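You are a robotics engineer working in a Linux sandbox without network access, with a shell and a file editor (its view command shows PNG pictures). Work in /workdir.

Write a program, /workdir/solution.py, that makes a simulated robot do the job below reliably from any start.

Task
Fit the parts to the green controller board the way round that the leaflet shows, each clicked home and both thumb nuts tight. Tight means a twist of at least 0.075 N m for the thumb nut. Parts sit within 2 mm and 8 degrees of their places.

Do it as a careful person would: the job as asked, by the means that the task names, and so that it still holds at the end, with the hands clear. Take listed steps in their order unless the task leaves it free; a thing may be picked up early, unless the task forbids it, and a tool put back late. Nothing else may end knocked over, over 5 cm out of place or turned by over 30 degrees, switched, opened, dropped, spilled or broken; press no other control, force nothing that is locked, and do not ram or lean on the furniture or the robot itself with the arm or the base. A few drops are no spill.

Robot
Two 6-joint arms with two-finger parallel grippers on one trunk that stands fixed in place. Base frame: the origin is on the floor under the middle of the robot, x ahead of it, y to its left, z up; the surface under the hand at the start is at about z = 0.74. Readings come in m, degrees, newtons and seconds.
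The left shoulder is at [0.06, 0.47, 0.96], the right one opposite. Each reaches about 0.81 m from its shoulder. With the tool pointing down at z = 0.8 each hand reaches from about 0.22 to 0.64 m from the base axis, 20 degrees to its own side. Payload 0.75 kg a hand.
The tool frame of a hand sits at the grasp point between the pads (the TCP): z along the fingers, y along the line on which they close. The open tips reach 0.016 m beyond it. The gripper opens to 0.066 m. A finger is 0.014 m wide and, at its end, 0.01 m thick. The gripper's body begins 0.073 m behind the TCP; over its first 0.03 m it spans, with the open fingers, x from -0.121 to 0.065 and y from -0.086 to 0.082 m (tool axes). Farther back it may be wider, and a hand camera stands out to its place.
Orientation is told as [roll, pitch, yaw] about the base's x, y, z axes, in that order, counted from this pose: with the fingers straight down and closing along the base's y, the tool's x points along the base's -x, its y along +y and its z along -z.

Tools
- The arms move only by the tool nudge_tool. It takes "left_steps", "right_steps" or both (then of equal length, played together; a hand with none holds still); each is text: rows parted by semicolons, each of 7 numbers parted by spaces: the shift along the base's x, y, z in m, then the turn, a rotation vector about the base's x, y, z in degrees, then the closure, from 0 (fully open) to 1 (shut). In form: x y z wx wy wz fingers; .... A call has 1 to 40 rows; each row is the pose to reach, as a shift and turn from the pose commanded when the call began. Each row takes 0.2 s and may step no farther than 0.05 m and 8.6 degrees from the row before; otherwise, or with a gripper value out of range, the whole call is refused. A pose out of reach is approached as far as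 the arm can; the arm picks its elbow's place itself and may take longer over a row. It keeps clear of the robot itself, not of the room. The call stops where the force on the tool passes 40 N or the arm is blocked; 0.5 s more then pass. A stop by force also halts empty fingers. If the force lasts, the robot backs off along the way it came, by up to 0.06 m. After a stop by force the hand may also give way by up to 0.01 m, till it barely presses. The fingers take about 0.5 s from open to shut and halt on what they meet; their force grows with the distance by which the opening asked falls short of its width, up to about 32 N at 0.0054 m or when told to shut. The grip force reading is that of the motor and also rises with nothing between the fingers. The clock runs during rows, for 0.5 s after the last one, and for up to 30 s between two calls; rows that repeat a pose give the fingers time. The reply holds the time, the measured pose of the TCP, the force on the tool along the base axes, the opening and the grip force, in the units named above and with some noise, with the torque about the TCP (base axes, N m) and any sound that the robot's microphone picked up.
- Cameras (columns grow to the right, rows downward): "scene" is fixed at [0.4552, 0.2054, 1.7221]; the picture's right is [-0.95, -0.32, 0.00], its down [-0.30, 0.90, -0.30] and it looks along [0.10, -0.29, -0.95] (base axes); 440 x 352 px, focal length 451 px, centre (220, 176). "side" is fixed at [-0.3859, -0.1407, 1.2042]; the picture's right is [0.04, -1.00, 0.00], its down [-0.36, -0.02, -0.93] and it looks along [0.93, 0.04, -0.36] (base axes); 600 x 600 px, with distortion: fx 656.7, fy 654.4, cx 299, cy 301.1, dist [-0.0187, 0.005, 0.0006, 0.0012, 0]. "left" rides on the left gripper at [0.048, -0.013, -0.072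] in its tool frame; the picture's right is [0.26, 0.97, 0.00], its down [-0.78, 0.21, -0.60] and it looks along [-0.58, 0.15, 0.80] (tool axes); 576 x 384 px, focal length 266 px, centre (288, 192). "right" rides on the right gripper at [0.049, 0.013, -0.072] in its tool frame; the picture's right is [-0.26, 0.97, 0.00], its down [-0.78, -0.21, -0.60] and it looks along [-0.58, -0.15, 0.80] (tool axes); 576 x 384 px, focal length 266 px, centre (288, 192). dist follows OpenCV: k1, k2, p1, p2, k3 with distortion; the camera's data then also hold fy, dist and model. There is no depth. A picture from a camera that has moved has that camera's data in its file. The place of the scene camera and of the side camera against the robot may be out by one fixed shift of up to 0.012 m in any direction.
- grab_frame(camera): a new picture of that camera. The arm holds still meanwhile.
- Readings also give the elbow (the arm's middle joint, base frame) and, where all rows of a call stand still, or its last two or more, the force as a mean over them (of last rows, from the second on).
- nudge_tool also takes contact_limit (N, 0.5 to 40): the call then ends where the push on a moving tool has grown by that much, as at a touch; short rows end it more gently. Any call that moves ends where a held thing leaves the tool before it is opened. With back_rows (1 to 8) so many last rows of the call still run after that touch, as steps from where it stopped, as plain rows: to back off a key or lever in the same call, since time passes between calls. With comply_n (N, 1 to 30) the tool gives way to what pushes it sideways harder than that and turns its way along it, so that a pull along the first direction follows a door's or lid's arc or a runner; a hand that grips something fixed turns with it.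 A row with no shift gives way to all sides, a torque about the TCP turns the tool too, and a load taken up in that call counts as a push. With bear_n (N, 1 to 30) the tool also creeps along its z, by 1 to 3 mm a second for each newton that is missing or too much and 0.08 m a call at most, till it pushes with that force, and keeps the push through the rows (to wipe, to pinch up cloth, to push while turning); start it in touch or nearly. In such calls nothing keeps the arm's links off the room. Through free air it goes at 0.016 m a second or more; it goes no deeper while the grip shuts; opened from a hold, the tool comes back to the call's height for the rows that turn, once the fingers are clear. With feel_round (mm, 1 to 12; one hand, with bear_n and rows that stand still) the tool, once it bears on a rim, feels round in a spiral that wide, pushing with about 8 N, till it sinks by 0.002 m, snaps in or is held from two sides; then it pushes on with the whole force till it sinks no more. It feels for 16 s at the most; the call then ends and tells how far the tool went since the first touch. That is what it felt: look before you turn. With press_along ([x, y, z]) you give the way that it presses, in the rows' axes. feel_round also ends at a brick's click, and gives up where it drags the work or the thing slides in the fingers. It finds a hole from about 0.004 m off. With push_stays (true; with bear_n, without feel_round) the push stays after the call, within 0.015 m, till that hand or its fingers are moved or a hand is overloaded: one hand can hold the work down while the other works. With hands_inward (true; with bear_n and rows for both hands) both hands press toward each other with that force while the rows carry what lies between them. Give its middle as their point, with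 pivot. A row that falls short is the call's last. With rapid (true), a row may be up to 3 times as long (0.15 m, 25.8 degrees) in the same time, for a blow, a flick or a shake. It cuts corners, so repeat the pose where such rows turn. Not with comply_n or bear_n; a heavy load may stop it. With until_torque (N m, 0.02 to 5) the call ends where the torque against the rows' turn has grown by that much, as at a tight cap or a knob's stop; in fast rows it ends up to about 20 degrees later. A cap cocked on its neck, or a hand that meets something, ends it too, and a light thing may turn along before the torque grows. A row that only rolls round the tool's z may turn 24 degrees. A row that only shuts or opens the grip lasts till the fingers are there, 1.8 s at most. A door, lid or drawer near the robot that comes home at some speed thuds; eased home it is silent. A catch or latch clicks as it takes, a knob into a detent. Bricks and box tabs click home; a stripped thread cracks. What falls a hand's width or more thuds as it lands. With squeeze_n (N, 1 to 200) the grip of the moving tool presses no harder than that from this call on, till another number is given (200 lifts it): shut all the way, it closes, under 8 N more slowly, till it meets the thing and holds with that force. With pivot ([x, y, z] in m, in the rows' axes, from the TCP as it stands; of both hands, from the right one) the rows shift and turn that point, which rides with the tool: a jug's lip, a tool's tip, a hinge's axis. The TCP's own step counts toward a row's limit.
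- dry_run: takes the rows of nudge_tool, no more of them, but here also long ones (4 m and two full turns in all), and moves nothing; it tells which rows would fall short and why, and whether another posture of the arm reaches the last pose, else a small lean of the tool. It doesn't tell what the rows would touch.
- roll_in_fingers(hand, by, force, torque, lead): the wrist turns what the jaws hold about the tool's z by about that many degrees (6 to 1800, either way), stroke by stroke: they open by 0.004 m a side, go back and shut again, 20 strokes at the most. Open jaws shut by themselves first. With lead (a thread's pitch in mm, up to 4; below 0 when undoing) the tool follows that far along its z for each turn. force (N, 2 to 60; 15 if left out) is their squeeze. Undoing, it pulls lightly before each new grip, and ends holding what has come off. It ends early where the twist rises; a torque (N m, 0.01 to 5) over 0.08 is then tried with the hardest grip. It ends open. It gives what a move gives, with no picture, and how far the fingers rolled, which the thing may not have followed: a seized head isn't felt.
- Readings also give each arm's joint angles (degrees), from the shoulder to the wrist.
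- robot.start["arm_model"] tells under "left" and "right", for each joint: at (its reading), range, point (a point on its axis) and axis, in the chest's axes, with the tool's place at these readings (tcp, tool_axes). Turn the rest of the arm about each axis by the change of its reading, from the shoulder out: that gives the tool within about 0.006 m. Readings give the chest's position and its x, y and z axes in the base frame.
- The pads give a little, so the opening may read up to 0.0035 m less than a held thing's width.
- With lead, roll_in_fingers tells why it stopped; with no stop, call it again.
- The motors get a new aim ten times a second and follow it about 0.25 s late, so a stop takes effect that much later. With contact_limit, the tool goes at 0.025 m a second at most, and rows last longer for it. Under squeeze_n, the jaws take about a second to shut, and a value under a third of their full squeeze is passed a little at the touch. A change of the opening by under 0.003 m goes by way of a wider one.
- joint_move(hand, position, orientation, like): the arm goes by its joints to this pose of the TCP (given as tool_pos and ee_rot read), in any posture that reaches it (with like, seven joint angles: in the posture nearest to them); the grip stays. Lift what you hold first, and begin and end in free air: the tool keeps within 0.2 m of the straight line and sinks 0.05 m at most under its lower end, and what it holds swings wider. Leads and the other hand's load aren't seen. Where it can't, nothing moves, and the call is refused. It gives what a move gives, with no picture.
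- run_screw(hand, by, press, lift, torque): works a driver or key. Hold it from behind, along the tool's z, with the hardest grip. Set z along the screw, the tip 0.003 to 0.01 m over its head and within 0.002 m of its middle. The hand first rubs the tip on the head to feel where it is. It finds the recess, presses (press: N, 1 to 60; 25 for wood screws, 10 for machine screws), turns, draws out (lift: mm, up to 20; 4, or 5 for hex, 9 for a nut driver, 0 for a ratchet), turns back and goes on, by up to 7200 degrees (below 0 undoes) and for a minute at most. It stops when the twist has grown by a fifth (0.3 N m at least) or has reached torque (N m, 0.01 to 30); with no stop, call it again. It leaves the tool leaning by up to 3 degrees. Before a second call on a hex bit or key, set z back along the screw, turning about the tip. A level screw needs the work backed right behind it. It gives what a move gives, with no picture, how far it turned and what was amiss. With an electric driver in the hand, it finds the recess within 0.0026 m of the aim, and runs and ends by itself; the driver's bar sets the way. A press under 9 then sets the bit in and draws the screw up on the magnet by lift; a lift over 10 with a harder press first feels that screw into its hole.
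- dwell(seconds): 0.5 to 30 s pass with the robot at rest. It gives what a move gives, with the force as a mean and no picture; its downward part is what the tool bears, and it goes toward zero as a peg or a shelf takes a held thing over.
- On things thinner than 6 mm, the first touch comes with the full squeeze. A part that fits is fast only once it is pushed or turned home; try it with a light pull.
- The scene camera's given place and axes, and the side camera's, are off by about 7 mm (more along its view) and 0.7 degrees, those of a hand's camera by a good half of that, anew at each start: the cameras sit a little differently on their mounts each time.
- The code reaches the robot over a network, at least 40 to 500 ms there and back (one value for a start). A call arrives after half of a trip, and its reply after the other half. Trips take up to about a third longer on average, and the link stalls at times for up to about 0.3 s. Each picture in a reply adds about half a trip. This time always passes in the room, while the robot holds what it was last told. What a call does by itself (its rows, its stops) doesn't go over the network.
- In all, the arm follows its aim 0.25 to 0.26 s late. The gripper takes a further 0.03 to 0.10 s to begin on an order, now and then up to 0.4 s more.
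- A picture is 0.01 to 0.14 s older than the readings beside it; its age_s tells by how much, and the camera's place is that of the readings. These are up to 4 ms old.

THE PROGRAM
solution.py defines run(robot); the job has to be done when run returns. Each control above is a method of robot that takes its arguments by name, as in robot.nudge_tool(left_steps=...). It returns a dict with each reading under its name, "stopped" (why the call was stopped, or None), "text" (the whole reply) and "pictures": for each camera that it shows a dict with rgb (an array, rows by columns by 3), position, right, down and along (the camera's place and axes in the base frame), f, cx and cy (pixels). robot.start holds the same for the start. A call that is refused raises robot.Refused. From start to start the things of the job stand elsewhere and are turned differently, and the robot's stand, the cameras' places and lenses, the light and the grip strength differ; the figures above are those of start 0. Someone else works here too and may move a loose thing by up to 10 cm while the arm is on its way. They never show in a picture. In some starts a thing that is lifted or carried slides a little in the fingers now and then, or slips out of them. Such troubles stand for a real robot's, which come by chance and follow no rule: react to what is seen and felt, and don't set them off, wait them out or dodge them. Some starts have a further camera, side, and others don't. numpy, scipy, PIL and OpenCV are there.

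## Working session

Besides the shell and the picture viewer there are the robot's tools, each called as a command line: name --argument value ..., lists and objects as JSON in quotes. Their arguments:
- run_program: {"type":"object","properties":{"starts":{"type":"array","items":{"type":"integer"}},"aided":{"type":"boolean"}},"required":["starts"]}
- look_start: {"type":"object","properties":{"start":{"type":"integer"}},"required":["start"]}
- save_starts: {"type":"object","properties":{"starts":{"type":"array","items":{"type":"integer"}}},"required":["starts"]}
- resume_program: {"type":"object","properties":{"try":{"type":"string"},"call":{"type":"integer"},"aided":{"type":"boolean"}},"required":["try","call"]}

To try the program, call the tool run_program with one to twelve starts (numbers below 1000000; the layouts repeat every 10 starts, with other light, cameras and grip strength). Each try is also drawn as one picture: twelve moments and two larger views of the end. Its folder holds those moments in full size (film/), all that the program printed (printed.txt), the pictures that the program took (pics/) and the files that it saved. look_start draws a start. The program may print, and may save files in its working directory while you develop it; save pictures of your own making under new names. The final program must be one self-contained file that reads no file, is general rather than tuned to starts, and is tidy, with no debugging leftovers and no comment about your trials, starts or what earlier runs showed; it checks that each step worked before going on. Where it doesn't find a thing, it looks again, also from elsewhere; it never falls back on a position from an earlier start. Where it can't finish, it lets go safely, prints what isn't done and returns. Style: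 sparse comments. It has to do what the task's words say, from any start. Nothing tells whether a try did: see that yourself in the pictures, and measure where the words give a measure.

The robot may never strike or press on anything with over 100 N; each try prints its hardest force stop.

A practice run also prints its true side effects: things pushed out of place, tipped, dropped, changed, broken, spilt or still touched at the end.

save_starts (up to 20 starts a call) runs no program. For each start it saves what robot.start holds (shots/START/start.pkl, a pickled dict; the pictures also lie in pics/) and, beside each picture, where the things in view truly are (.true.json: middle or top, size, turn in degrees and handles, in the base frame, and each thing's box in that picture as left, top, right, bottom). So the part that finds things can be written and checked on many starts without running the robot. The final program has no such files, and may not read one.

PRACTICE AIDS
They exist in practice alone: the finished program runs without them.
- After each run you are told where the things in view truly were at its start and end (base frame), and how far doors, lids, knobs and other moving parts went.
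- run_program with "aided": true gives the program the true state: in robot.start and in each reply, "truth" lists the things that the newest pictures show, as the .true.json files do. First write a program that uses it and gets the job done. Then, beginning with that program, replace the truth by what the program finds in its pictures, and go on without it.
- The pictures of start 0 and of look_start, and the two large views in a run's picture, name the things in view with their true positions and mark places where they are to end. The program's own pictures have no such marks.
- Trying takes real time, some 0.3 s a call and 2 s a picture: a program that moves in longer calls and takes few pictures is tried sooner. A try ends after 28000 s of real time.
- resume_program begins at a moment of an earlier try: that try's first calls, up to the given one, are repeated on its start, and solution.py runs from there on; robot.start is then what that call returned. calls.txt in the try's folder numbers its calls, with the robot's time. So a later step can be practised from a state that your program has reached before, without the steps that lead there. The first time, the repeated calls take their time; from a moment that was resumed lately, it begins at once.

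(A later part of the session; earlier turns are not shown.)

```bash
cd /workdir; cat src/survey.py src/board.py
```

```text
from scene import *

FIELD = level_grid(400, 2)[45:265]


def leaflet_frame(offset, yaw):
    return pose(rz(yaw) @ LEAFLET_LEAN, (0, offset, TABLE - BOARD_TOP))


def find_leaflet(views, board):
    """The leaflet as a box: the leaning plane behind the board on which the pictures agree best."""
    def texture(view):
        logs, clear = np.log(view.image().mean(2) + 10), np.float32(cv2.erode(view.clear, np.ones((9, 9))))
        detail = blur(logs, 1.5) - blur(logs * clear, 7) / (blur(clear, 7) + 1e-6)
        return np.tanh(detail * 5) * clear

    textures = [(inv(board) @ view.camera, texture(view)) for view in views]
    u, v = np.meshgrid(np.arange(-420, 421, 6.0), np.arange(46, 280, 6.0))
    sheet = np.dstack([u, 0 * u, v])

    def agreement(plane):
        points = apply(leaflet_frame(*plane), sheet)
        seen = np.array([sample(image, project(camera, points), cv2.BORDER_CONSTANT) for camera, image in textures])
        return (seen.sum(0) ** 2 - (seen ** 2).sum(0)).sum() / ((seen ** 2).sum() + 10)

    plane = max(product(range(60, 220, 6), range(-28, 29, 4)), key=agreement)
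    for step in (2, 0.7):
        plane = max(plane + step * level_grid(2, 1)[..., :2].reshape(-1, 2) * (1, 0.5), key=agreement)
    frame = board @ leaflet_frame(*plane)
    flats = [laid_flat(view, view.camera, apply(frame, sheet), 2) for view in views]
    green = sum((greenness(rgb) > 0.15) * usable for rgb, usable in flats) / (sum(usable for _, usable in flats) + 0.5)
    printed = u[0, (green > 0.5).sum(0) >= 4]
    if agreement(plane) < 0.3 or len(printed) < 15:
        return None
    first, last = printed[0] - 30, printed[-1] + 30
    return frame, (min(first, last - 440), 0, 0), (max(last, first + 440), 100, 300)


def thingness(view, points):
    """How much each point of the table looks like a small thing, and how well it is seen."""
    rgb, usable = laid_flat(view, view.camera, points, 0.4)
    usable = cv2.erode(usable, np.ones((3, 3)))
    tint, edges = np.dsplit(features(np.float32(rgb)) * usable[..., None], 2)
    plain = cv2.medianBlur(np.uint8(norm(tint, axis=2) * 255 + (1 - usable) * 40), 31) < 60
    colour = norm(blur(tint, 2) - blur(tint, 10), axis=2)
    corners = blur(norm(edges, axis=2), 3.5) - norm(blur(edges, 3.5), axis=2)
    return (0.5 * colour + corners) * plain, blur(usable, 4) ** 3


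def best_views(views, point, count):
    def worth(view):
        share = view.shows(project(view.camera, point + level_grid(20, 10))).mean()
        return share ** 3 / max(norm(view.camera[:3, 3] - point), 120)

    views = sorted(views, key=worth, reverse=True)[:count]
    return [view for view in views if worth(view) >= 0.4 * worth(views[0])]


def upright(names):
    return [(name, pose(None, (0, 0, TABLE))) for name in names]


def identify(point, views, kinds):
    """The part that best explains what the views show at a point, or None. Kinds are names with poses."""
    views = best_views(views, point, 3)
    patches, guesses = [Patch(view, view.camera, point, 75, 1.5) for view in views[:2]], []
    for name, rest in kinds:
        shape = SHAPES[name]
        T = shifted(rest, (point - apply(rest, shape.centre)) * (1, 1, 0))
        trials = best_turn(shape, T, patches, level_grid(4 + 0.6 * shape.radius, 1.5), (0, 0, 1),
                           turns(shape, T, min(36, 800 / shape.radius)))
        guesses.append((name, max(trials, key=score_of)))
    guesses.sort(key=lambda guess: -guess[1].score)
    patches, found = [Patch(view, view.camera, point, 75, 0.8) for view in views], []
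    for name, guess in guesses[:3]:
        shape = SHAPES[name]
        if guess.share > 0.1 and guess.score > 0.5 * guesses[0][1].score:
            for angle in turns(shape, guess.T, 90 if shape.radius < 18 else 180):
                T = turned(guess.T, apply(guess.T, shape.centre), (0, 0, angle))
                found.append(Part(name, *refine(shape, T, patches, level_grid(4, 0.4), steps=(14, 7))))
    best = max(found, key=score_of, default=None)
    return best if best and best.share > 0.38 and best.score > 0.12 * best.shape.radius ** 2 else None


class Surveyor(Scene):
    def wake(self):
        """Lift both hands clear of the table."""
        for hand in self.hands * 4:
            if norm((hand.tool - self.perch(hand))[:3, 3]) > 40:
                try:
                    hand.jump(hand.solve(self.perch(hand)))
                except (hand.robot.Refused, Setback):
                    pass
        for hand in self.hands:
            hand.grip(OPEN)

    def scan(self, hand, turn, lean):
        self.travel(hand, self.perch(hand, turn, 350, lean))
        return hand.look()

    def find_board(self):
        views = {hand: [self.scan(hand, *way) for way in ((30, 10), (45, -10), (60, 10))] for hand in self.hands}
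        for hand in self.hands:
            if not find_fingers(hand, views[hand]):
                print('fingers?', hand.side)
        spots = sorted((spot_board(view) for hand in self.hands for view in views[hand]), key=lambda s: -s[0])
        for score, board in spots:
            hand = min(self.hands, key=lambda hand: norm(board[:3, 3] - SHOULDER[hand.side]))
            view = self.look_at(hand, board[:3, 3], 330, floor=HIGH, spins=(0,), leans=(0, -10, 10, 20))
            score, board = spot_board(view)
            if score > 0.5 and self.study_board(hand, board, views[hand] + [view]):
                self.main, self.helper = hand, self.hands[1 - self.hands.index(hand)]
                return
        raise Setback('the board was not found')

    def study_board(self, hand, board, views):
        """Find the board and the leaflet exactly, and with them the arm's errors."""
        if board[:2, 1] @ board[:2, 3] < 0:
            board = board @ pose(rz(180))
        self.board, self.leaflet = board, (board @ leaflet_frame(20, 0), (-450, 0, 0), (450, 100, 300))
        view = self.look_at(hand, apply(board, (0, -10, 0)), 215)
        score, seen = spot_board(view)
        for turn in (0, 180):
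            found = register(view, seen @ pose(rz(turn)), 12)
            if found:
                break
        else:
            return False
        hand.sightings = [(view.joints, found[1])]
        self.board = calibrate(hand, seen @ pose(rz(turn)), True)
        self.leaflet = (self.board @ leaflet_frame(55, 0), (-450, 0, 0), (450, 100, 300))
        views = views + [view]
        back = heading(self.board[:3, 1])
        for x, y, distance, yaw, lean in ((50, 0, 200, 0, 0), (-30, 0, 220, 10, 10), (70, -20, 150, -60, 0),
                                          (-50, -10, 160, 40, 25), (40, -30, 150, 90, -12), (0, -20, 140, -20, 10)):
            point = apply(self.board, (x, y, 0))
            spin = wrap(heading(hand.outward(point)) - back - yaw)
            view = self.look_at(hand, point, distance, spins=(spin, spin / 2), leans=(lean, lean + 12, lean + 25))
            found = view and register(view, self.board, 8 if len(hand.sightings) < 3 else 4)
            if found:
                views.append(view)
                hand.sightings.append((view.joints, found[1]))
                self.board = calibrate(hand, self.board, True)
        self.leaflet = find_leaflet(views, self.board) or self.leaflet
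        return len(hand.sightings) >= 4

    def field(self):
        return apply(self.board, FIELD) * (1, 1, 0) + (0, 0, TABLE + 12)

    def observe(self, views, kinds, faintest=0.2):
        """Bring the list of loose parts up to date with what the views show."""
        points = self.field()
        views = [view.without([BEAM, self.leaflet]) for view in views]
        board = [(self.board, (-118, -76, -22), (118, 76, -19)), (self.board, (-110, -68, -3), (110, 68, 3))]
        board += [part.box for part in self.fitted]
        marks, covers = np.array([thingness(view.without(board), points) for view in views]).swapaxes(0, 1)
        marks, cover = (marks * covers).sum(0) / (covers.sum(0) + 0.3), covers.sum(0)
        self.seen += cover
        peaks = ndimage.maximum_filter(marks, 13)
        for part in list(self.loose):
            cell = np.unravel_index(norm(points - part.centre, axis=2).argmin(), cover.shape)
            if cover[cell] > 0.9 and peaks[cell] < 0.06:
                self.lose(part)
        spots = (marks == peaks) & (marks > faintest)
        for point in points[spots][np.argsort(-marks[spots])]:
            if all(part.distance(point) > 12 for part in self.loose):
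                part = identify(point, views, kinds)
                if part and all(other.distance(part.centre) > 3 for other in self.loose):
                    self.loose.append(part)
                    if part.share > 0.55 and part.score > 0.3 * part.shape.radius ** 2:
                        self.ground.append(part.centre[:2])

    def lose(self, part):
        self.loose.remove(part)
        self.seen = np.minimum(self.seen, norm(self.field() - part.centre, axis=2) / 100 - 1.3)

    def look_round(self, aims, spins=range(-150, 151, 30)):
        views = []
        for point in aims:
            for hand in sorted(self.hands, key=lambda hand: hand is not self.main):
                view = hand.sightings and self.look_at(hand, point, 240, spins=spins)
                if view:
                    views.append(view)
                    break
        return views

    def survey(self):
        aims = [(200, -10), (190, -170), (0, -130), (0, -230), (-190, -170), (-190, -10)]
        self.observe(self.look_round([apply(self.board, (x, y, -10)) for x, y in aims]), upright(SHAPES))

    def seek(self, name):
        """Look over the least known parts of the table until such a part turns up."""
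        points, views = self.field(), []
        x, y = FIELD[..., 0], FIELD[..., 1]
        behind = apply(inv(self.leaflet[0]), points)[..., 1] > -15
        likely = (np.abs(x) < 360) & (y > -280) & (points[..., 0] > 175) & ~(behind & (y > 60))
        likely &= np.maximum(np.abs(x) - 122, np.abs(y) - 80) > 0
        for attempt in range(24):
            if any(part.name == name for part in self.loose):
                return
            need = blur(np.float32(likely * np.exp(-1.5 * self.seen)), 25)
            aim = points[np.unravel_index((need * likely).argmax(), need.shape)]
            spins = [(spin + 90 * attempt + 180) % 360 - 180 for spin in (-30, 0, 30)]
            fresh = self.look_round([aim], spins) or self.look_round([aim])
            self.seen = self.seen + 0.7 * (norm(points - aim, axis=2) < 60)
            if fresh:
                views = views[-1:] + fresh
                self.observe(views, upright(SHAPES), 0.2)
                self.observe(views, upright([name]), 0.08)
        raise Setback('no %s was found' % name)
from match import *

# The board's frame: origin in the middle of its top, x to the right and y to the back, as on the leaflet.
TABLE, BOARD_TOP = 740.0, 762.0
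OUTLINES = [(-84, 47, 24.6, 20.6), (-44, 47, 24.6, 20.6), (-4, 47, 24.6, 20.6), (42, 47, 35.65, 21.7),
            (88, 47, 35.65, 21.7), (-72, 2, 49.8, 23.65), (-16, 2, 27.6, 21.6), (62, -2, 83.6, 37.6)]
VIAS = np.array([pair.split(',') for pair in """
    -98.1,33.9 -97.8,-14.1 -97.7,-50.5 -96.8,20.9 -95.0,-37.9 -94.0,20.4 -88.1,-27.9 -85.9,-25.0
    -83.6,-13.9 -83.0,35.9 -74.0,17.0 -69.1,-45.7 -68.8,27.9 -68.8,37.5 -64.9,26.6 -64.7,-15.8
    -61.2,-41.8 -60.2,-47.5 -56.6,-41.1 -55.7,-36.6 -55.5,-50.8 -54.6,20.7 -54.3,-34.1 -54.1,-16.9
    -52.3,-48.0 -51.7,-56.1 -51.5,-14.5 -50.8,25.1 -50.5,24.0 -46.6,-15.4 -45.1,27.3 -44.5,19.6
    -43.2,-21.2 -36.8,25.5 -35.3,-23.4 -34.5,-14.4 -33.1,-3.4 -32.6,-28.0 -31.4,-7.8 -29.8,-35.7
    -26.5,-40.8 -26.1,24.1 -24.9,-49.7 -24.1,-36.4 -23.5,53.8 -20.8,-24.4 -20.2,-29.6 -20.2,14.7
    -20.0,-33.8 -17.9,-44.2 -17.0,-55.0 -14.3,30.7 -13.9,-53.3 -12.7,-19.7 -12.1,26.1 -11.7,-37.9
    -9.7,-43.7 -9.1,16.3 -8.7,-32.9 -6.0,22.1 -2.6,14.3 -2.2,-23.8 -1.6,-25.9 1.0,-49.2 2.6,27.1
    4.1,-2.5 4.2,6.1 5.2,-13.5 7.3,-37.1 8.4,-22.7 8.4,34.2 9.8,-15.5 11.0,47.6 12.1,66.2 14.6,37.8
    14.8,-27.9 15.2,3.6 15.5,-15.8 16.8,-0.3 17.2,-17.3 18.0,13.4 18.3,-37.6 18.3,-19.6 18.9,-33.3
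    19.7,-28.7 21.4,-35.2 22.9,18.2 24.6,-32.7 35.6,-37.6 36.5,-44.4 41.5,-48.5 45.9,26.3 53.5,-39.4
    55.7,-41.0 60.0,-29.2 60.1,29.6 61.1,63.2 61.4,48.2 62.8,33.7 64.3,-27.6 66.8,-21.7 66.9,65.9
    67.9,43.5 70.1,28.8 70.1,25.4 71.7,27.9 75.2,-32.2 81.5,-33.8 84.4,-34.2 86.1,-32.6 97.2,28.1
    99.7,-48.2
    """.split()], float)
CELL = 0.5
BOARD_GRID = np.dstack([*np.meshgrid(np.arange(-120, 120, CELL), np.arange(-80, 80, CELL)), np.zeros((320, 480))])


def board_print():
    x, y = BOARD_GRID[..., 0], BOARD_GRID[..., 1]
    marks = np.zeros(x.shape)
    for a, b, length, width in OUTLINES:
        off = np.maximum(np.abs(x - a) - length / 2, np.abs(y - b) - width / 2)
        marks += np.exp(-0.5 * (off / 0.45) ** 2)
    for a, b in VIAS:
        marks += np.exp(-0.5 * ((x - a) ** 2 + (y - b) ** 2) / 0.6 ** 2)
    return marks.clip(0, 1).astype(np.float32)


BOARD_PRINT = board_print()


def laid_flat(view, camera, points, cell):
    """The picture's colours at a grid of points, with the table about white, and where they are in sight."""
    pixels = project(camera, points)
    spacing = np.maximum(*(norm(np.gradient(pixels, axis=axis), axis=2) for axis in (0, 1)))
    usable = view.shows(pixels) * (spacing < 8 * cell)
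    image = view.image() / view.white
    soft = 0.4 * np.median(spacing[usable > 0]) if usable.any() else 1
    return sample(blur(image, max(soft, 0.3)), pixels) / (np.percentile(image, 75) + 1), usable


def greenness(rgb):
    return (rgb[..., 1] - 0.7 * rgb[..., 0] - 0.3 * rgb[..., 2]) / (rgb.mean(2) + 0.1)


def spot_board(view):
    """How well a green rectangle of the board's size shows, and its pose up to half a turn."""
    camera = view.camera
    ahead = camera[:2, 2] / max(-camera[2, 2], 0.7) * 0.5 * (camera[2, 3] - BOARD_TOP)
    points = level_grid(480, 4) + np.r_[camera[:2, 3] + ahead, BOARD_TOP]
    rgb, usable = laid_flat(view, camera, points, 4)
    green = np.float32(np.clip(greenness(rgb) / 0.1 - 2, -1, 1) * usable)
    best = (-1, None)
    for yaw in range(0, 180, 3):
        x, y, _ = np.abs(level_grid(160, 4) @ rz(yaw)).transpose(2, 0, 1)
        off = np.maximum(x - 110, y - 68)
        wanted = np.where(off < 0, 1, -1.5 * (off < 22))
        _, score, _, (j, i) = cv2.minMaxLoc(cv2.filter2D(green, -1, wanted / np.abs(wanted).sum(),
                                                         borderType=cv2.BORDER_CONSTANT))
        if score > best[0]:
            best = (score, pose(rz(yaw), points[i, j]))
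    return best


def bright_marks(view, camera):
    """The picture laid onto the board's plane, reduced to its small bright marks."""
    pixels = project(camera, BOARD_GRID)
    flat = sample(view.image(), pixels, cv2.BORDER_CONSTANT)
    ground = cv2.morphologyEx(flat, cv2.MORPH_OPEN, np.ones((9, 9)))
    marks = (flat - ground)[..., 0] / (blur(ground[..., 1], 4) + 20)
    clear = cv2.erode(view.shows(pixels), np.ones((5, 5)))
    return marks / np.sqrt(1 + marks ** 2) * clear


def match_patches(view, camera, half, reach, soft):
    """Board points, the pixels where they show, and how firmly in each direction."""
    seen, wanted = blur(bright_marks(view, camera), soft), blur(BOARD_PRINT, soft)
    seen = np.pad(seen, reach)
    points, found, firmness = [], [], []
    for row in np.linspace(half + 20, 300 - half, 280 // half - 1).astype(int):
        for col in np.linspace(half + 20, 460 - half, 440 // half - 1).astype(int):
            patch = wanted[row - half:row + half, col - half:col + half]
            around = seen[row - half:row + half + 2 * reach, col - half:col + half + 2 * reach]
            if patch.sum() < 15 or around.max() < 0.05:
                continue
            score = cv2.matchTemplate(around, patch, cv2.TM_CCOEFF_NORMED)
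            _, best, _, (j, i) = cv2.minMaxLoc(score[1:-1, 1:-1])
            s = score[i:i + 3, j:j + 3]
            if best < 0.45 or best < s.max() - 0.01:
                continue
            slope = np.array([s[1, 2] - s[1, 0], s[2, 1] - s[0, 1]]) / 2
            mixed = (s[0, 2] + s[2, 0] - s[0, 0] - s[2, 2]) / 4
            curve, axes = np.linalg.eigh([[2 * best - s[1, 0] - s[1, 2], mixed],
                                          [mixed, 2 * best - s[0, 1] - s[2, 1]]])
            curve = curve.clip(0)
            shift = np.array([j, i]) + 1 - reach + (axes @ (slope @ axes / (curve + 0.002))).clip(-1, 1)
            weight = patch / patch.sum()
            middle = np.tensordot(weight, BOARD_GRID[row - half:row + half, col - half:col + half], 2)
            points.append(middle[:2])
            found.append(middle + np.r_[shift * CELL, 0])
            firmness.append((axes * np.sqrt(curve * 8) * best ** 2 * soft ** 0.5).T)
    if len(points) < 5:
        return None
    return np.array(points), project(camera, found), np.array(firmness)


def mark_errors(camera, marks):
    points, pixels, firmness = marks
    return np.einsum('nij,nj->ni', firmness, on_level(camera, pixels, 0)[:, :2] - points)


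def fit_camera(camera, marks, doubt, noise):
    spread = np.array([1, 1, 1, 0.3, 0.3, 0.3]) * doubt
    x = np.zeros(6)
    for scale in (4 * noise, noise, noise):
        weights = 1 / np.hypot(1, norm(mark_errors(camera @ twist(x), marks), axis=1, keepdims=True) / scale)
        x = least_squares(lambda x: np.r_[(mark_errors(camera @ twist(x), marks) * weights / noise).ravel(),
                                          x / spread], x, method='lm', x_scale=1.0).x
    return camera @ twist(x)


def register(view, board, doubt):
    """The camera's pose in the board's frame and the marks that fix it, or None."""
    camera = inv(board) @ view.camera
    stages = [(50, 24, 2.5), (36, 10, 1.5), (24, 5, 0.8), (24, 3, 0.6)]
    for half, reach, soft in stages[0 if doubt > 5 else 1 if doubt > 1.5 else 2:]:
        marks = match_patches(view, camera, half, reach, soft)
        if marks is None:
            return None
        camera = fit_camera(camera, marks, doubt, 0.25 * soft)
    good = norm(mark_errors(camera, marks), axis=1) < 0.25
    if good.sum() < max(8, 0.6 * len(good)):
        return None
    return camera, tuple(part[good] for part in marks)


def finger_lines(mount, width):
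    """Pixels along the outlines of the open fingers, with their outward normals."""
    pixels, normals = [], []
    for sign in (1, -1):
        near, far = np.array([8.18, sign * width / 2, 15.56]), np.array([-1.52, sign * width / 2, 15.56])
        back, rising = near + (0, sign * 2.24, 0), np.array([0.2, sign * 0.44, -1])
        inner = np.array([-0.36, sign * 0.1, -1])
        for a, b, outward, count in ((back + 2 * rising, back + 26 * rising, sign, 14),
                                     (0.75 * near + 0.25 * far, 0.25 * near + 0.75 * far, -sign, 4),
                                     (far + 3 * inner, far + 50 * inner, -sign, 24)):
            pixels.append(project(mount, np.linspace(a, b, count)))
            normals.append(np.tile(outward * across(pixels[-1][-1] - pixels[-1][0]), (count, 1)))
    return np.vstack(pixels), np.vstack(normals)


def remount(side, x):
    return pose(rotation(x[3:]) @ MOUNT[side][:3, :3], MOUNT[side][:3, 3] + x[:3])


def find_fingers(hand, views):
    """Find where the camera sits on its mount from the outlines of the open fingers."""
    greys = [view.image().mean(2) for view in views]
    width = np.mean([view.width for view in views])
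    brightest = np.log(blur(np.max(greys, 0), 1.5) + 15)

    def contrast(shift, gap):
        pixels, normals = finger_lines(shifted(MOUNT[hand.side], shift), width)
        return (sample(brightest, pixels + gap * normals) - sample(brightest, pixels - gap * normals)).mean()

    shift = np.zeros(3)
    for step, count in ((2.5, 4), (1.0, 2)):
        trials = shift + step * (np.indices([2 * count + 1] * 3).reshape(3, -1).T - count)
        shift = max(trials, key=lambda trial: contrast(trial, 2 * step))
    hand.mount_shift = np.r_[shift, 0, 0, 0]
    for reach in (7, 5):
        pixels, normals = finger_lines(hand.mount, width)
        t = np.arange(-reach, reach + 0.1, 0.5)
        profile = np.array([sample(grey, pixels[:, None] + normals[:, None] * t[:, None]) for grey in greys])
        dark, light = profile[..., :3].mean(-1), profile[..., -3:].mean(-1)
        share = ((profile - dark[..., None]) / (light - dark + 1e-6)[..., None]).clip(0, 1)
        offsets = np.ma.array(-0.5 * (share - 0.5).sum(-1),
                              mask=(light < 2 * dark + 20) | (profile[..., -6:].std(-1) > 0.1 * light))
        offsets = np.ma.median(offsets, 0)
        hand.outline = (width, pixels + normals * offsets.filled(0)[:, None], ~np.ma.getmaskarray(offsets))
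        calibrate(hand)
    return hand.outline[2].sum() > 40 and np.median(np.abs(finger_errors(hand, hand.mount))) < 0.5


def finger_errors(hand, mount):
    width, found, good = hand.outline
    pixels, normals = finger_lines(mount, width)
    return ((found - pixels) * normals).sum(1)[good]


def calibrate(hand, board=None, move_board=False):
    """Fit the joints' zero errors and the camera's mount to all that the hand has seen."""
    def placed(x):
        return shifted(board, x[12:15]) @ pose(rz(x[15]))

    def errors(x):
        mount = remount(hand.side, x[6:12])
        parts = [finger_errors(hand, mount) / 0.6, x[:6] / (0.1 if move_board else 1, 0.5, 0.5, 3, 3, 3),
                 x[6:12] / (4, 4, 4, 0.25, 0.25, 0.25)]
        for joints, marks in hand.sightings:
            camera = inv(placed(x)) @ forward(hand.side, joints + x[:6]) @ mount
            parts.append(mark_errors(camera, marks).ravel() * 20 / np.sqrt(len(marks[0]) + 10))
        if move_board:
            return np.concatenate(parts + [x[12:] / 100, [(placed(x)[2, 3] - BOARD_TOP) / 0.2]])
        return np.concatenate(parts + [x[12:] * 1000])

    x = least_squares(errors, np.r_[hand.offsets, hand.mount_shift, np.zeros(4)], loss='soft_l1', max_nfev=40,
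                      x_scale='jac').x
    hand.offsets, hand.mount_shift = x[:6], x[6:12]
    return placed(x) if move_board else board
```

```bash
cd /workdir; cat solution.py; echo ------; cat rig.py; echo -----; cat tmp/sum.py; echo ----; cat tmp/h8.py; echo ---; cat sh2.py
```

```text
import sys; sys.path.insert(0,'/workdir')
from rig import *
import work
from work import *
SUBSET=[3,4,7,8,9]
def push(self, hand, T, force):
    for more in (0, 5, 5, 5, 5, 5, 5, 5):
        hand.glide(T, push=more)
        snapped=hand.heard('snap', 'click')
        work.note('   ', more, (hand.tool - T)[:3, 3] @ self.board[:3, :3], hand.force[2], snapped)
        if snapped: return True
        relay=hand.load and hand.load.name=='relay'
        if relay:
            hand.look(); work.note([(t['centre'],t['yaw'],t['tilt']) for t in hand.robot.truth if 'relay' in t['name'] and t['centre'][2]>0.77])
        if hand.force[2] > (29 if relay and (hand.tool - T)[2, 3]<6.3 else force): break
    return False
Fitter.push=push
def main(R):
    note=wire(R,work)
    S=Fitter(R); R.hands={h.side:h for h in S.hands}
    R.tag='find'; S.wake(); S.find_board(); A=S.main
    note(A.side,A.offsets,A.mount_shift,S.board[:3,3],heading(S.board[:3,0])); R.extra['board']=S.board; R.extra['main']=A.side
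    R.tag='survey'; S.survey(); note(' '.join('%s:%d'%(p.name[:3],p.score) for p in S.loose))
    for k in SUBSET:
        name,*place=STEPS[k]
        checkpoint(S,R,k); note('STEP',k,name)
        for attempt in range(4):
            try:
                if S.move_on(name,place): break
            except Setback as e:
                note('SETBACK',e); H=S.active
                if H.load: return
                H.rise(30)
    S.park(S.active)
def run(robot):
    R=Rec(robot)
    try: main(R)
    finally: R.save()
------
"""dev harness: records every call and picture"""
import sys,pickle,time,traceback; sys.path.insert(0,'/workdir/src')
import numpy as np, cv2
np.set_printoptions(precision=2,suppress=True,linewidth=200)
NAMES={'driver module':'driver','plug-in relay':'relay','processor module':'processor','radio module':'radio','display module':'display','thumb nut':'nut','wide terminal block':'wide terminal','narrow terminal block':'narrow terminal','cartridge fuse':'fuse','push-on knob':'knob'}
class Rec:
    def __init__(s,robot):
        s.robot=robot; s.start=robot.start; s.Refused=robot.Refused; s.calls=[]; s.pics=[]; s.tag=''; s.truth=robot.start.get('truth'); s.hands={}; s.extra={}; s.n=0; s.last=robot.start
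    def __getattr__(s,name):
        f=getattr(s.robot,name)
        def g(**k):
            before={h:H.command.copy() for h,H in s.hands.items()}
            r=f(**k); s.n+=1
            if 'truth' in r: s.truth=r['truth']
            if name=='grab_frame':
                c=k['camera']; p=dict(r['pictures'][c]); H=s.hands.get(c)
                p['rgb']=cv2.imencode('.png',p['rgb'])[1].ravel(); p.update(tag=s.tag,cam=c,n=s.n,truth=r.get('truth'))
                if H: p.update(w=H.width,offsets=H.offsets.copy(),mount_shift=H.mount_shift.copy())
                s.pics.append(p)
            else:
                if name!='dry_run': s.last=r
                s.calls.append(dict(name=name,args=k,tag=s.tag,n=s.n,before=before,offsets={h:H.offsets.copy() for h,H in s.hands.items()},reply={a:b for a,b in r.items() if a not in('pictures','arm_model','truth')}))
            return r
        return g
    def save(s): pickle.dump(dict(log=s.pics,calls=s.calls,extra=s.extra),open('log.pkl','wb'))
def news(reply):
    """the reply's lines that are not plain readings"""
    return ' | '.join(l for l in reply['text'].split('\n') if not l.startswith(('left_','right_','chest','clock','left joints','right joints')))
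def load(run):
    L=pickle.load(open(f'/workdir/runs/{run}/log.pkl','rb'))
    for p in L['log']:
        if p['rgb'].ndim==1: p['rgb']=cv2.imdecode(p['rgb'],1)
    return L
def fmt(x):
    if isinstance(x,np.ndarray): return '['+' '.join('%.1f'%v for v in x.ravel())+']'
    if isinstance(x,(float,np.floating)): return '%.2f'%x if abs(x)<10 else '%.0f'%x
    return str(x)
def wire(R,*mods):
    f=open('notes.txt','w')
    def note(*a): print(R.n,*map(fmt,a),file=f,flush=True)
    def tag(t): R.tag=t
    for m in mods: m.note=note; m.tag=tag
    return note
def checkpoint(S,R,name):
    hs=[(h,h.robot) for h in S.hands]
    for h,_ in hs: h.robot=None
    keep=[h.reply for h in S.hands]
    for h in S.hands: h.reply={k:v for k,v in h.reply.items() if k!='pictures'}
    pickle.dump((S,R.n),open(f'cp_{name}.pkl','wb'))
    for h,r in hs: h.robot=r
def restore(R,run,name):
    S,n=pickle.load(open(f'/workdir/runs/{run}/cp_{name}.pkl','rb'))
    for h in S.hands: h.robot=R
    R.n=n; R.hands={h.side:h for h in S.hands}; return S
-----
"""compact per-run summary: events and final truth"""
import sys,glob,pickle; sys.path.insert(0,'/workdir')
from vis import *
for d in sorted(glob.glob(f'/workdir/runs/{sys.argv[1]}*')):
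    out=[]; last=''
    for l in open(d+'/notes.txt'):
        w=l.split()
        if len(w)<2: continue
        if w[1]=='STEP': out.append('|'+w[2])
        elif w[1]=='plan' and 'False' in w: out.append('stage'+'H'*(side not in w))
        elif w[1] in('left','right') and not out: side=w[1]
        elif w[1]=='SETBACK': out.append('!%s(%s)'%(w[0],' '.join(w[2:])[:70]))
        elif w[1] in('MISS','WIDTH','NOT','LOST'): out.append(w[1]+w[0])
        elif w[1]=='press': out.append('press')
        elif w[1]=='centre': out.append('c')
    print(d.split('/')[-1],side,' '.join(out))
----
import sys; sys.path.insert(0,'/workdir')
from vis import *
from work import *
rows=pickle.load(open('/workdir/tmp/rows.pkl','rb'))
def est(r,sig=(0.45,0.35,0.2),sz=1.0,thr=0.6,w=1.0,g1=1.0,ref=1):
    sh=SHAPES[r['name']]; g=Grasp(*r['g'])
    A=np.vstack([np.c_[np.eye(2),-s[:2]]/w_ for s,w_ in zip(r['ss'],sig)]+[[0,0,1/sz]]); b=np.r_[np.concatenate([p[:2]/w_ for p,w_ in zip(r['ps'],sig)]),0]
    x=np.linalg.lstsq(A,b,rcond=None)[0]
    T=shifted(r['T'],x); H=squared(inv(r['tool'])@T,g,sh); c=apply(H,sh.centre); o=r['mount'][:3,3]
    los=(c-o)*(1,0,1); los/=norm(los); n=np.cross((0,1,0),los); down=-r['tool'][2,:3]*(1,0,1)
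    d1,d2=[(f[0]-c)@n for f in r['fits']]
    k=down@n; s=(d2-ref*d1)/k
    slide=min(s,6) if s>0 and abs(s*k)>thr else 0
    c=c+down*slide+n*g1*(d1*ref+(d2-ref*d1-slide*k)*w)
    W=r['cam']@inv(r['mount']); e=apply(W,c)-r['true']
    ax=W[:3,1]*(1,1,0); ax/=norm(ax); ex=np.cross(ax,(0,0,1)); ex*=np.sign(ex@W[:3,0])
    return np.array([e@ex,e@ax,e[2]]),(d1,d2,k,slide)
def stats(**k):
    E=np.array([est(r,**k)[0] for r in rows if r['reg']])
    print(k,'mean',E.mean(0),'rms',np.sqrt((E**2).mean(0)),'max',np.abs(E).max(0))
for thr in (0.4,0.7,1,9):
    for w in (0.6,1): stats(thr=thr,w=w)
for thr in (0.7,1,1.3): stats(thr=thr,ref=0)
for g1 in (0.6,0.8): stats(thr=9,g1=g1); stats(thr=.7,g1=g1); stats(thr=1.1,g1=g1,ref=0)
stats(thr=9,sz=.01);stats(thr=9,sz=.6)
for r in rows:
    e,d=est(r,thr=9); e0=est(r,thr=9,g1=0)[0]
    if abs(e[0])>0.9 or abs(e0[2])>1.2 or abs(d[1]-d[0])>.7: print(r['run'][1:3],r['run'][-2:],r['name'][:5],int(r['reg']),'after',fmt(e),'before',fmt(e0),fmt(np.array(d)),fmt(np.array([f[1]*10 for f in r['fits']])))
---
import sys,pickle,cv2,numpy as np,argparse
from mont import mont
a=argparse.ArgumentParser(); a.add_argument('f'); a.add_argument('idx',nargs='*'); a.add_argument('-c',type=int,default=3); a.add_argument('-s',type=float,default=1); a.add_argument('-g',type=float); a.add_argument('--crop',type=int,nargs=4); a.add_argument('-r',action='store_true'); a.add_argument('-l',action='store_true')
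a=a.parse_args()
L=pickle.load(open(a.f if a.f.endswith('pkl') else f'runs/{a.f}/log.pkl','rb'))['log']
if a.l: print(' '.join(f"{i}:{p['tag']}" for i,p in enumerate(L))); sys.exit()
idx=[]
for t in a.idx: idx+=[int(t)] if t.lstrip('-').isdigit() else [i for i,p in enumerate(L) if all(w in p['tag'] for w in t.split('+'))]
ims=[]
for i in idx:
    im=L[i]['rgb']; im=(cv2.imdecode(im,1) if im.ndim==1 else im)[:,:,::-1].copy()
    if a.crop: im=im[a.crop[1]:a.crop[3],a.crop[0]:a.crop[2]].copy()
    if a.r: im=im[::-1,::-1].copy()
    if a.g: im=(255*(im/255.)**a.g).astype(np.uint8)
    im=cv2.resize(im,None,fx=a.s,fy=a.s,interpolation=cv2.INTER_CUBIC)
    cv2.putText(im,f"{i} {L[i]['tag']}",(3,12),0,0.45,(0,255,255),1)
    ims.append(im)
mont(ims,cols=a.c)
```

```bash
cd /workdir; cat tmp/h6.py; echo ----; cat tmp/h7.py; echo ----; cat vis.py; echo; echo ---; cat tmp/g1.py; ls runs | tail -30; du -sh runs; df -h /workdir | tail -1
```

```text
import sys; sys.path.insert(0,'/workdir/tmp')
from h2 import *
BT=pickle.load(open('/workdir/tmp/btrue.pkl','rb'))
rows=[]
for k in K:
    if len(k['pics'])<5 or k['pics'][0]['cam']!=k['pics'][1]['cam'] or k['pics'][1]['cam']!=k['main']: continue
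    V=views_of(k); name=k['name']; sh=SHAPES[name]; B=k['board']
    if norm(apply(inv(B),V[4].tool[:3,3])[:2]/(110,68),np.inf)>1: continue
    T=lifted(start_pose(k,V),0.5)   # logged calibrations have the board top at 762.5
    T=refine(sh,T,close_ups(sh,T,V[:3]),level_grid(3,0.1),steps=(3,)).T
    ps=np.array([best_shift(sh,T,close_ups(sh,T,[v]),level_grid(4,0.1)).T[:3,3]-T[:3,3] for v in V[:3]])
    ss=np.array([(lambda d:d/d[2])(v.camera[:3,3]-apply(T,sh.centre)) for v in V[:3]])
    c=[c for c in k['calls'] if c['tag'].startswith('shut')][0]; r=c['reply']; side=k['main']
    tool=V[3].hand and forward(side,inverse(side,pose(Rotation.from_euler('xyz',r[side+'_ee_rot'],degrees=True).as_matrix()@DOWN,np.array(r[side+'_tool_pos'])*1000))+V[3].hand.offsets)
    g=min(((g,a) for g in grasps(name) for a in (range(0,360,sh.period) if sh.period else [heading((inv(T)@V[2].tool)[:3,1])-90])),key=lambda ga:norm(rotvec(inv(T@pose(rz(ga[1]))@ga[0].hold)@V[2].tool)))
    T=T@pose(rz(g[1])); g=g[0]
    marks=register(V[4],B,2); cam=marks[0] if marks else inv(B)@V[4].camera
    t=max((t for t in k['pics'][4]['truth'] if NAMES.get(t['name'])==name),key=lambda t:t['centre'][2])
    true=apply(inv(BT[int(k['run'][-1])]),np.array(t['centre'])*1000)
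    mount=V[3].hand.mount
    # image position of the held part, as a ray in the tool frame
    fits=[]
    for v in V[3:5]:
        H0=squared(inv(tool)@T,g,sh); c0=apply(H0,sh.centre); los=c0-mount[:3,3]; los/=norm(los); a=np.cross((0,1,0),los); a/=norm(a)
        grid=level_grid(4,0.1); m=best_shift(sh,H0,[Patch(v,mount,c0,sh.radius+6,sh.radius/45)],grid[...,:1]*a+grid[...,1:2]*np.array([0,1,0])*0.4)
        fits.append((apply(m.T,sh.centre),m.share))
    rows.append(dict(run=k['run'],name=name,T=T,ps=ps,ss=ss,tool=tool,down=V[2].tool,g=g,cam=cam,reg=bool(marks),true=true,mount=mount,fits=fits))
pickle.dump([{**r,'g':tuple(r['g'])} for r in rows],open('/workdir/tmp/rows.pkl','wb')); print(len(rows))
----
import sys; sys.path.insert(0,'/workdir')
from vis import *
from work import *
rows=pickle.load(open('/workdir/tmp/rows.pkl','rb'))
def est(r,sig=(0.45,0.35,0.2),sz=1.0,mode='perp',pic=0,usey=False):
    sh=SHAPES[r['name']]; g=Grasp(*r['g'])
    A=np.vstack([np.c_[np.eye(2),-s[:2]]/w for s,w in zip(r['ss'],sig)]+[[0,0,1/sz]]); b=np.r_[np.concatenate([p[:2]/w for p,w in zip(r['ps'],sig)]),0]
    x=np.linalg.lstsq(A,b,rcond=None)[0]
    T=shifted(r['T'],x); H=squared(inv(r['tool'])@T,g,sh); c=apply(H,sh.centre); o=r['mount'][:3,3]
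    f=r['fits'][pic][0]; los=(f-o)*(1,0,1); los/=norm(los); n=np.cross((0,1,0),los)
    if mode!='none':
        way={'perp':n,'level':r['tool'][2,:3]@ry(90)*(1,0,1),'vert':r['tool'][2,:3]*(1,0,1)}[mode]
        c=c+way*((f-c)@n)/(way@n)
    if usey: c[1]=(o+(f-o)*((c-o)@los)/((f-o)@los))[1]
    W=r['cam']@inv(r['mount']); e=apply(W,c)-r['true']
    ax=W[:3,1]*(1,1,0); ax/=norm(ax); ex=np.cross(ax,(0,0,1)); ex*=np.sign(ex@W[:3,0])
    return np.array([e@ex,e@ax,e[2]]),x[2]
def stats(**k):
    E=np.array([est(r,**k)[0] for r in rows if r['reg']]); ok=np.abs(E[:,2])<2.2
    print(k,ok.sum(),'mean',E[ok].mean(0),'rms',np.sqrt((E[ok]**2).mean(0)),'max',np.abs(E[ok]).max(0))
for sz in (0.01,0.5,1,2):
    for mode in ('none','perp','level','vert'): stats(sz=sz,mode=mode)
stats(usey=True); stats(pic=1); stats(pic=1,usey=True); stats(sig=(.3,.3,.3)); stats(sig=(.2,.4,.4))
for r in rows: e,z=est(r); print(r['run'][1:3],r['run'][-2:],r['name'][:5],'%d'%((180-tilt(r['g'][0]))*np.sign(r['g'][0][2,0]+1e-9)*-1),int(r['reg']),fmt(e),'dz %.1f'%z,'| y %.1f'%est(r,usey=True)[0][1],end='\n' if rows.index.__self__ and (id(r)%1==0) else ' ')
----
"""offline helpers"""
from rig import *
from hand import *
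from mont import mont
class H:
    def __init__(s,side,off,d): s.side=side; s.offsets=np.array(off,float); s.mount_shift=np.array(d,float); s.sightings=[]
    mount=Hand.mount
def table_pose(t):
    sh=SHAPES[NAMES[t['name']]]; R=rz(t['yaw']); p=np.array(t['centre'])*1000-R@sh.centre; p[2]=740; return pose(R,p)
def view_of(p,hand=None): return View(hand or H(p['cam'],p['offsets'],p['mount_shift']),p,p.get('w',66))
def overlay(shape,T,view,camera=None,size=200,label='',both=False,extra=3):
    camera=view.camera if camera is None else camera
    P=Patch(view,camera,apply(T,shape.centre),shape.radius+extra,0.1); n=len(P.ticks)
    im=cv2.resize(P.rgb,(size,size),interpolation=cv2.INTER_CUBIC).clip(0); im=(255*(im/max(1.3,np.percentile(im,99))).clip(0,1)**0.7).astype(np.uint8)
    t=((np.arange(size)+.5)/size*n-.5-P.half).astype(np.float32)*P.cell/P.distance
    d=shape.draw(inv(P.frame)@T,t,t); e=(np.abs(d-np.roll(d,1,0)).sum(2)+np.abs(d-np.roll(d,1,1)).sum(2))>0.035
    o=im.copy(); o[e]=(o[e]*0.45+np.array([140,140,0])).astype(np.uint8)
    out=np.hstack([im,o]) if both else o
    out=np.ascontiguousarray(out[::-1,::-1,::-1]); cv2.putText(out,label,(3,12),0,0.4,(0,0,255),1); return out

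---
import sys; sys.path.insert(0,'/workdir')
from vis import *
run=sys.argv[1]; L=pickle.load(open(f'/workdir/runs/{run}/log.pkl','rb')); side=L['extra']['main']; B=L['extra']['board']
for rng in sys.argv[2:]:
    a,b=map(int,rng.split('-'))
    for c in L['calls']:
        if a<=c['n']<=b:
            r=c['reply']; R=Rotation.from_euler('xyz',r[side+'_ee_rot'],degrees=True).as_matrix()@DOWN
            q=inverse(side,pose(R,np.array(r[side+'_tool_pos'])*1000)); T=inv(B)@forward(side,q+c['offsets'][side])
            F=np.array(r.get(side+'_mean force',r[side+'_force']))@B[:3,:3]
            print(c['n'],c['tag'][:10],fmt(T[:3,3]),'F',fmt(F),'M',np.array(r[side+'_ft_torque'])@B[:3,:3],'q',fmt(q),'w %.1f'%(r[side+'_gripper_width']*1000),news(r)[:60])
    print()
014_start21
014_start24
014_start27
015_start20
016_start10
016_start20
017_start10
017_start20
017_start30
018_start10
018_start20
018_start30
019_start21
019_start24
020_start21
021_start21
022_start21
023_start21
024_start21
025_start32
025_start33
025_start35
025_start36
025_start37
025_start38
026_start33
027_start37
028_start32
028_start35
028_start37
1.7G	runs
/dev/vda        252G  3.5G   78G   5% /
```

View /workdir/start0/pics/000_scene.png

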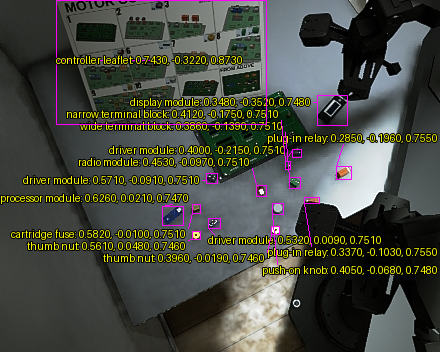

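View /workdir/start0/pics/000_side.png

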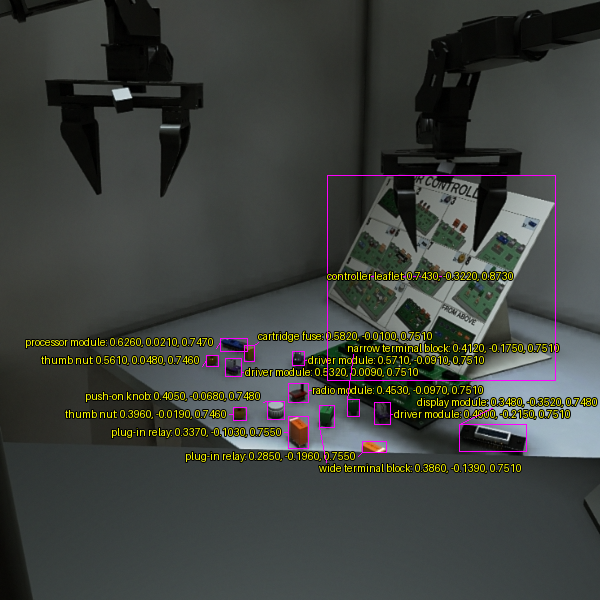

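```bash
cd /workdir; python tmp/sum.py 025; python tmp/sum.py 028; cat > tmp/i1.py <<'E'
import sys,glob,re
for pat in sys.argv[1:]:
  for d in sorted(glob.glob(f'/workdir/runs/{pat}*')):
    name=''; cur=None
    for l in open(d+'/notes.txt'):
        w=l.replace('[',' ').replace(']',' ').split()
        if len(w)<2: continue
        if w[1]=='STEP': name=' '.join(w[3:])[:5]
        if w[1] in('over','press'):
            if cur: print(cur)
            cur='%s %s %s:'%(d[-11:].replace('_start','/'),name,w[1][0])
        elif cur and w[1] in('0','5'): cur+=' %s/%d%s'%(w[4],float(w[5]),'*' if w[6]=='True' else '')
        elif cur and w[1]=='in': cur+=' in %s/%d'%(w[4],float(w[5]))
        elif cur and w[1] in('MISS',): cur+=' MISS'
    if cur: print(cur)
E
python tmp/i1.py 025 028 | sort -k2,2 -s | grep -v nut | cut -c1-110
```

```text
025_start32 right |0 |1 |2 stage |3 |4 |5 stageH |6 press |7 |8 !400(the nut is out of reach) !403(the nut is out of reach) !406(the nut is out of reach) !409(the nut is out of reach) !412(the nut is out of reach) !415(the nut is out of reach) !418(the nut is out of reach) !421(the nut is out of reach) |9 !424(the nut is out of reach) !427(the nut is out of reach) !430(the nut is out of reach) !433(the nut is out of reach) !436(the nut is out of reach) !439(the nut is out of reach) !442(the nut is out of reach) !445(the nut is out of reach) |10 |11 |12 |13
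025_start33 right |0 |1 |2 stageH |3 |4 stage !213(the arm stopped short: out of reach) stage !219(the arm stopped short: out of reach) stage !225(the arm stopped short: out of reach) stage !231(the arm stopped short: out of reach) stage !237(the arm stopped short: out of reach) stage !243(the arm stopped short: out of reach) stage !249(the arm stopped short: out of reach) stage !255(the arm stopped short: out of reach) |5 stage !277(the processor is not where it was) !282(the processor is not where it was) stage press |6 |7 |8 !431(the nut is out of reach) !434(the nut is out of reach) !437(the nut is out of reach) !440(the nut is out of reach) !443(the nut is out of reach) !446(the nut is out of reach) !449(the nut is out of reach) !452(the nut is out of reach) |9 !455(the nut is out of reach) !458(the nut is out of reach) !461(the nut is out of reach) !464(the nut is out of reach) !467(the nut is out of reach) !470(the nut is out of reach) !473(the nut is out of reach) !476(the nut is out of reach) |10 |11 |12 |13 !576(the knob is not where it was) !584(the knob is not where it was) !592(the knob is not where it was) !600(the knob is not where it was) !608(the knob is not where it was) !616(the knob is not where it was) !624(the knob is not where it was) !632(the knob is not where it was)
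025_start35 left |0 |1 |2 !120(the driver is not where it was) |3 MISS191 MISS209 MISS221 MISS233 MISS245 MISS263 !264(the relay did not go in) WIDTH264
025_start36 right |0 !52(the driver is out of reach) !55(the driver is out of reach) !58(the driver is out of reach) !61(the driver is out of reach) !64(the driver is out of reach) !67(the driver is out of reach) !70(the driver is out of reach) !73(the driver is out of reach) |1 |2 stageH |3 |4 |5 stage |6 |7 stageH |8 !419(the nut is out of reach) !422(the nut is out of reach) !425(the nut is out of reach) !428(the nut is out of reach) !431(the nut is out of reach) !434(the nut is out of reach) !437(the nut is out of reach) !440(the nut is out of reach) |9 !443(the nut is out of reach) !446(the nut is out of reach) !449(the nut is out of reach) !452(the nut is out of reach) !455(the nut is out of reach) !458(the nut is out of reach) !461(the nut is out of reach) !464(the nut is out of reach) |10 stage !472(the wide terminal is not where it was) !475(the wide terminal is not where it was) !482(the wide terminal is not where it was) !497(the wide terminal is not where it was) !522(the wide terminal is not where it was) !564(the wide terminal is not where it was) !595(the wide terminal is not where it was) !598(the wide terminal is not where it was) |11 stage |12 |13
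025_start37 left |0 !57(the driver is not where it was) |1 |2 |3 |4 MISS230 MISS245 MISS257 MISS268 MISS283 MISS300 !301(the relay did not go in) WIDTH301
025_start38 right |0 |1 |2 stage |3 |4 |5 stage !265(the fingers did not get round the processor) stage |6 stageH |7 |8 !438(the nut is out of reach) !441(the nut is out of reach) !444(the nut is out of reach) !447(the nut is out of reach) !450(the nut is out of reach) !453(the nut is out of reach) !456(the nut is out of reach) !459(the nut is out of reach) |9 !462(the nut is out of reach) !465(the nut is out of reach) !468(the nut is out of reach) !471(the nut is out of reach) !474(the nut is out of reach) !477(the nut is out of reach) !480(the nut is out of reach) !483(the nut is out of reach) |10 |11 |12 |13
028_start32 right |3 |4 |7 |8 !152(the nut is not where it was) stage c NOT293 |9 stage c c c NOT538
028_start35 left |3 MISS113 press press NOT182 |4 stage |7 |8 MISS334 MISS348 MISS362 MISS376 c c c c c NOT499 |9 c NOT622
028_start37 left |3 |4 MISS127 MISS141 |7 |8 c c c |9 stage !366(the nut is not where it was) stage !390(the fingers did not get round the nut) stage !405(the nut is not where it was) stage !425(the nut is not where it was)
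025/32 displ o: in 5.7/7 4.5/10 4.2/14 0.2/12*
025/33 displ o: in 4.2/6 3.1/9 1.8/12 -0.1/10*
025/36 displ o: in 4.5/8 4.2/10 4.0/12 2.5/12 -0.6/18*
025/38 displ o: in 5.2/6 4.5/9 3.7/13 -0.0/13*
028/32 displ o: in 4.0/7 3.1/12 2.4/12 -0.5/9*
028/35 displ o: in 4.9/5 4.0/8 1.8/10 -0.5/12*
028/37 displ o: in 3.3/4 2.2/6 0.8/9 0.0/10 -2.8/14*
025/32 drive o: in 4.2/6 3.4/8 0.2/11*
025/32 drive o: in 4.6/5 4.1/7 3.3/11 1.4/13 -1.5/14*
025/32 drive o: in 4.3/7 3.9/9 3.2/12 -0.9/9*
025/33 drive o: in 5.5/6 4.0/7 3.2/10 -0.6/9*
025/33 drive o: in 4.4/5 3.8/8 2.5/9 1.5/12 -1.4/12*
025/33 drive o: in 4.5/5 3.4/9 2.5/11 1.4/13 -2.3/13*
025/35 drive o: in 5.7/6 4.6/11 3.4/11 0.0/9*
025/35 drive o: in 3.9/8 3.7/9 3.3/12 -1.2/11*
025/35 drive o: in 4.5/7 4.2/8 1.7/10 -0.9/9*
025/36 drive o: in 7.0/3 6.5/2 4.2/6 -0.1/5*
025/36 drive o: in 4.4/7 4.1/7 3.6/11 0.1/12*
025/37 drive o: in 5.8/8 5.3/9 3.4/12 0.1/11*
025/37 drive o: in 3.6/5 3.1/7 1.9/14 0.8/12 -2.6/14*
025/37 drive o: in 5.3/6 4.4/10 1.4/11 -0.2/9*
025/38 drive o: in 5.2/5 4.3/7 3.3/9 1.6/10 -0.0/12*
025/38 drive o: in 5.2/5 4.0/8 3.4/13 1.5/12 -2.0/14*
025/38 drive o: in 6.0/6 5.1/8 3.1/8 -0.1/9*
025/32 fuse o: in 8.3/3 4.1/10 3.0/12 -0.0/11*
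025/33 fuse o: in 7.7/5 4.3/9 3.5/11 0.1/11*
025/36 fuse o: in 7.4/5 5.5/10 2.8/13 -0.8/12*
025/38 fuse o: in 7.8/5 4.2/9 2.2/8 1.4/10 -0.8/14*
025/32 knob o: in 9.0/4 0.6/6 -0.3/11*
025/36 knob o: in 8.5/3 0.9/4 0.2/8*
025/38 knob o: in 10.1/5 1.4/5 -0.6/5*
025/32 narro o: in 5.3/4 1.4/5 0.1/13*
025/33 narro o: in 5.0/4 0.9/6 -0.0/8*
025/36 narro o: in 6.7/4 1.6/5 0.6/8*
025/38 narro o: in 4.4/4 0.8/7 -0.1/8*
025/32 proce o: in 5.2/5 4.2/7 2.6/11 2.4/12 -0.1/16*
025/33 proce o: in 4.5/6 2.6/10 1.3/10 0.5/13 0.5/16 0.4/17
025/33 proce p: 0.5/6 -0.6/10*
025/36 proce o: in 4.6/7 4.6/8 4.6/11 4.4/13 2.9/16 -0.3/20*
025/38 proce o: in 4.9/6 4.2/10 3.9/12 1.1/12 0.4/16*
025/32 radio o: in 5.1/5 4.1/9 1.7/15 1.8/13 1.7/17 1.7/22
025/32 radio p: 2.1/6 0.2/8*
025/33 radio o: in 5.5/6 4.7/9 4.0/12 0.4/10*
025/36 radio o: in 5.5/4 4.5/8 3.7/10 2.2/13 0.3/14*
025/38 radio o: in 5.7/5 4.6/8 3.2/9 0.0/8*
025/32 relay o: in 5.1/5 3.5/7 2.2/11 1.0/12 -1.4/14*
025/32 relay o: in 5.3/6 3.5/9 2.3/12 0.0/9*
025/33 relay o: in 5.4/5 3.2/8 2.0/12 -0.6/13*
025/35 relay o: in 5.1/7 4.9/10 4.6/13 4.4/16 4.4/18 MISS
025/35 relay o: in 5.8/6 5.8/8 4.7/9 4.4/14 4.2/16 4.3/19 MISS
025/35 relay o: in 6.8/6 6.7/8 6.7/10 5.5/16 5.1/19 MISS
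025/35 relay o: in 5.4/5 5.2/7 5.0/13 5.0/14 4.8/19 MISS
025/35 relay o: in 5.8/5 5.1/10 4.9/11 4.6/16 4.3/17 MISS
025/35 relay o: in 5.4/5 5.2/7 4.8/11 4.2/16 4.1/15 4.0/17 MISS
025/36 relay o: in 5.7/6 4.9/9 3.1/11 0.0/9*
025/36 relay o: in 5.0/5 3.8/11 2.6/11 0.2/11*
025/37 relay o: in 5.0/5 3.8/14 3.4/14 -0.4/14*
025/37 relay o: in 6.1/8 6.0/12 5.3/16 4.9/20 MISS
025/37 relay o: in 6.6/7 6.1/13 5.6/18 MISS
025/37 relay o: in 7.7/7 7.4/10 7.3/15 7.3/17 7.4/19 MISS
025/37 relay o: in 6.0/5 5.7/11 5.5/15 5.4/18 MISS
025/37 relay o: in 6.4/7 5.8/13 5.5/17 MISS
025/37 relay o: in 7.3/6 7.2/9 6.9/16 7.2/16 7.3/18 MISS
025/38 relay o: in 5.2/6 3.6/12 2.1/8 -0.5/9*
025/38 relay o: in 4.9/6 3.2/12 2.3/11 -0.3/11*
028/32 relay o: in 5.2/4 3.8/9 1.8/12 -0.6/9*
028/32 relay o: in 4.3/6 3.0/9 1.5/13 -0.3/10*
028/35 relay o: in 4.7/5 4.4/8 4.3/11 4.1/14 3.8/17 3.8/18 3.6/24 3.3/28 2.9/30 MISS
028/35 relay o: in 4.7/4 4.4/9 3.8/12 3.7/14 3.5/18 3.4/20 3.1/24 2.8/26 2.6/30
028/35 relay p: 4.6/9 4.4/13 4.2/16 3.7/19 3.2/23 2.4/27
028/35 relay p: 1.3/6 0.8/9 -0.1/14 -0.1/11 -0.3/19 -0.3/19 -0.4/22 -0.4/25
028/35 relay o: in 5.0/5 4.0/11 3.5/14 1.5/12 -0.8/15*
028/37 relay o: in 5.6/6 4.8/12 3.8/13 -0.1/14*
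028/37 relay o: in 6.0/7 5.9/9 5.3/14 5.4/16 5.2/20 5.3/24 5.2/26 5.3/29 5.2/27 MISS
028/37 relay o: in 7.2/6 7.2/10 6.9/15 7.0/19 MISS
028/37 relay o: in 6.5/7 6.2/12 6.1/14 1.8/16*
025/32 wide  o: in 5.7/4 0.5/4*
025/33 wide  o: in 5.9/4 1.7/5 0.6/13*
025/38 wide  o: in 5.2/5 1.4/5 0.0/8*
```

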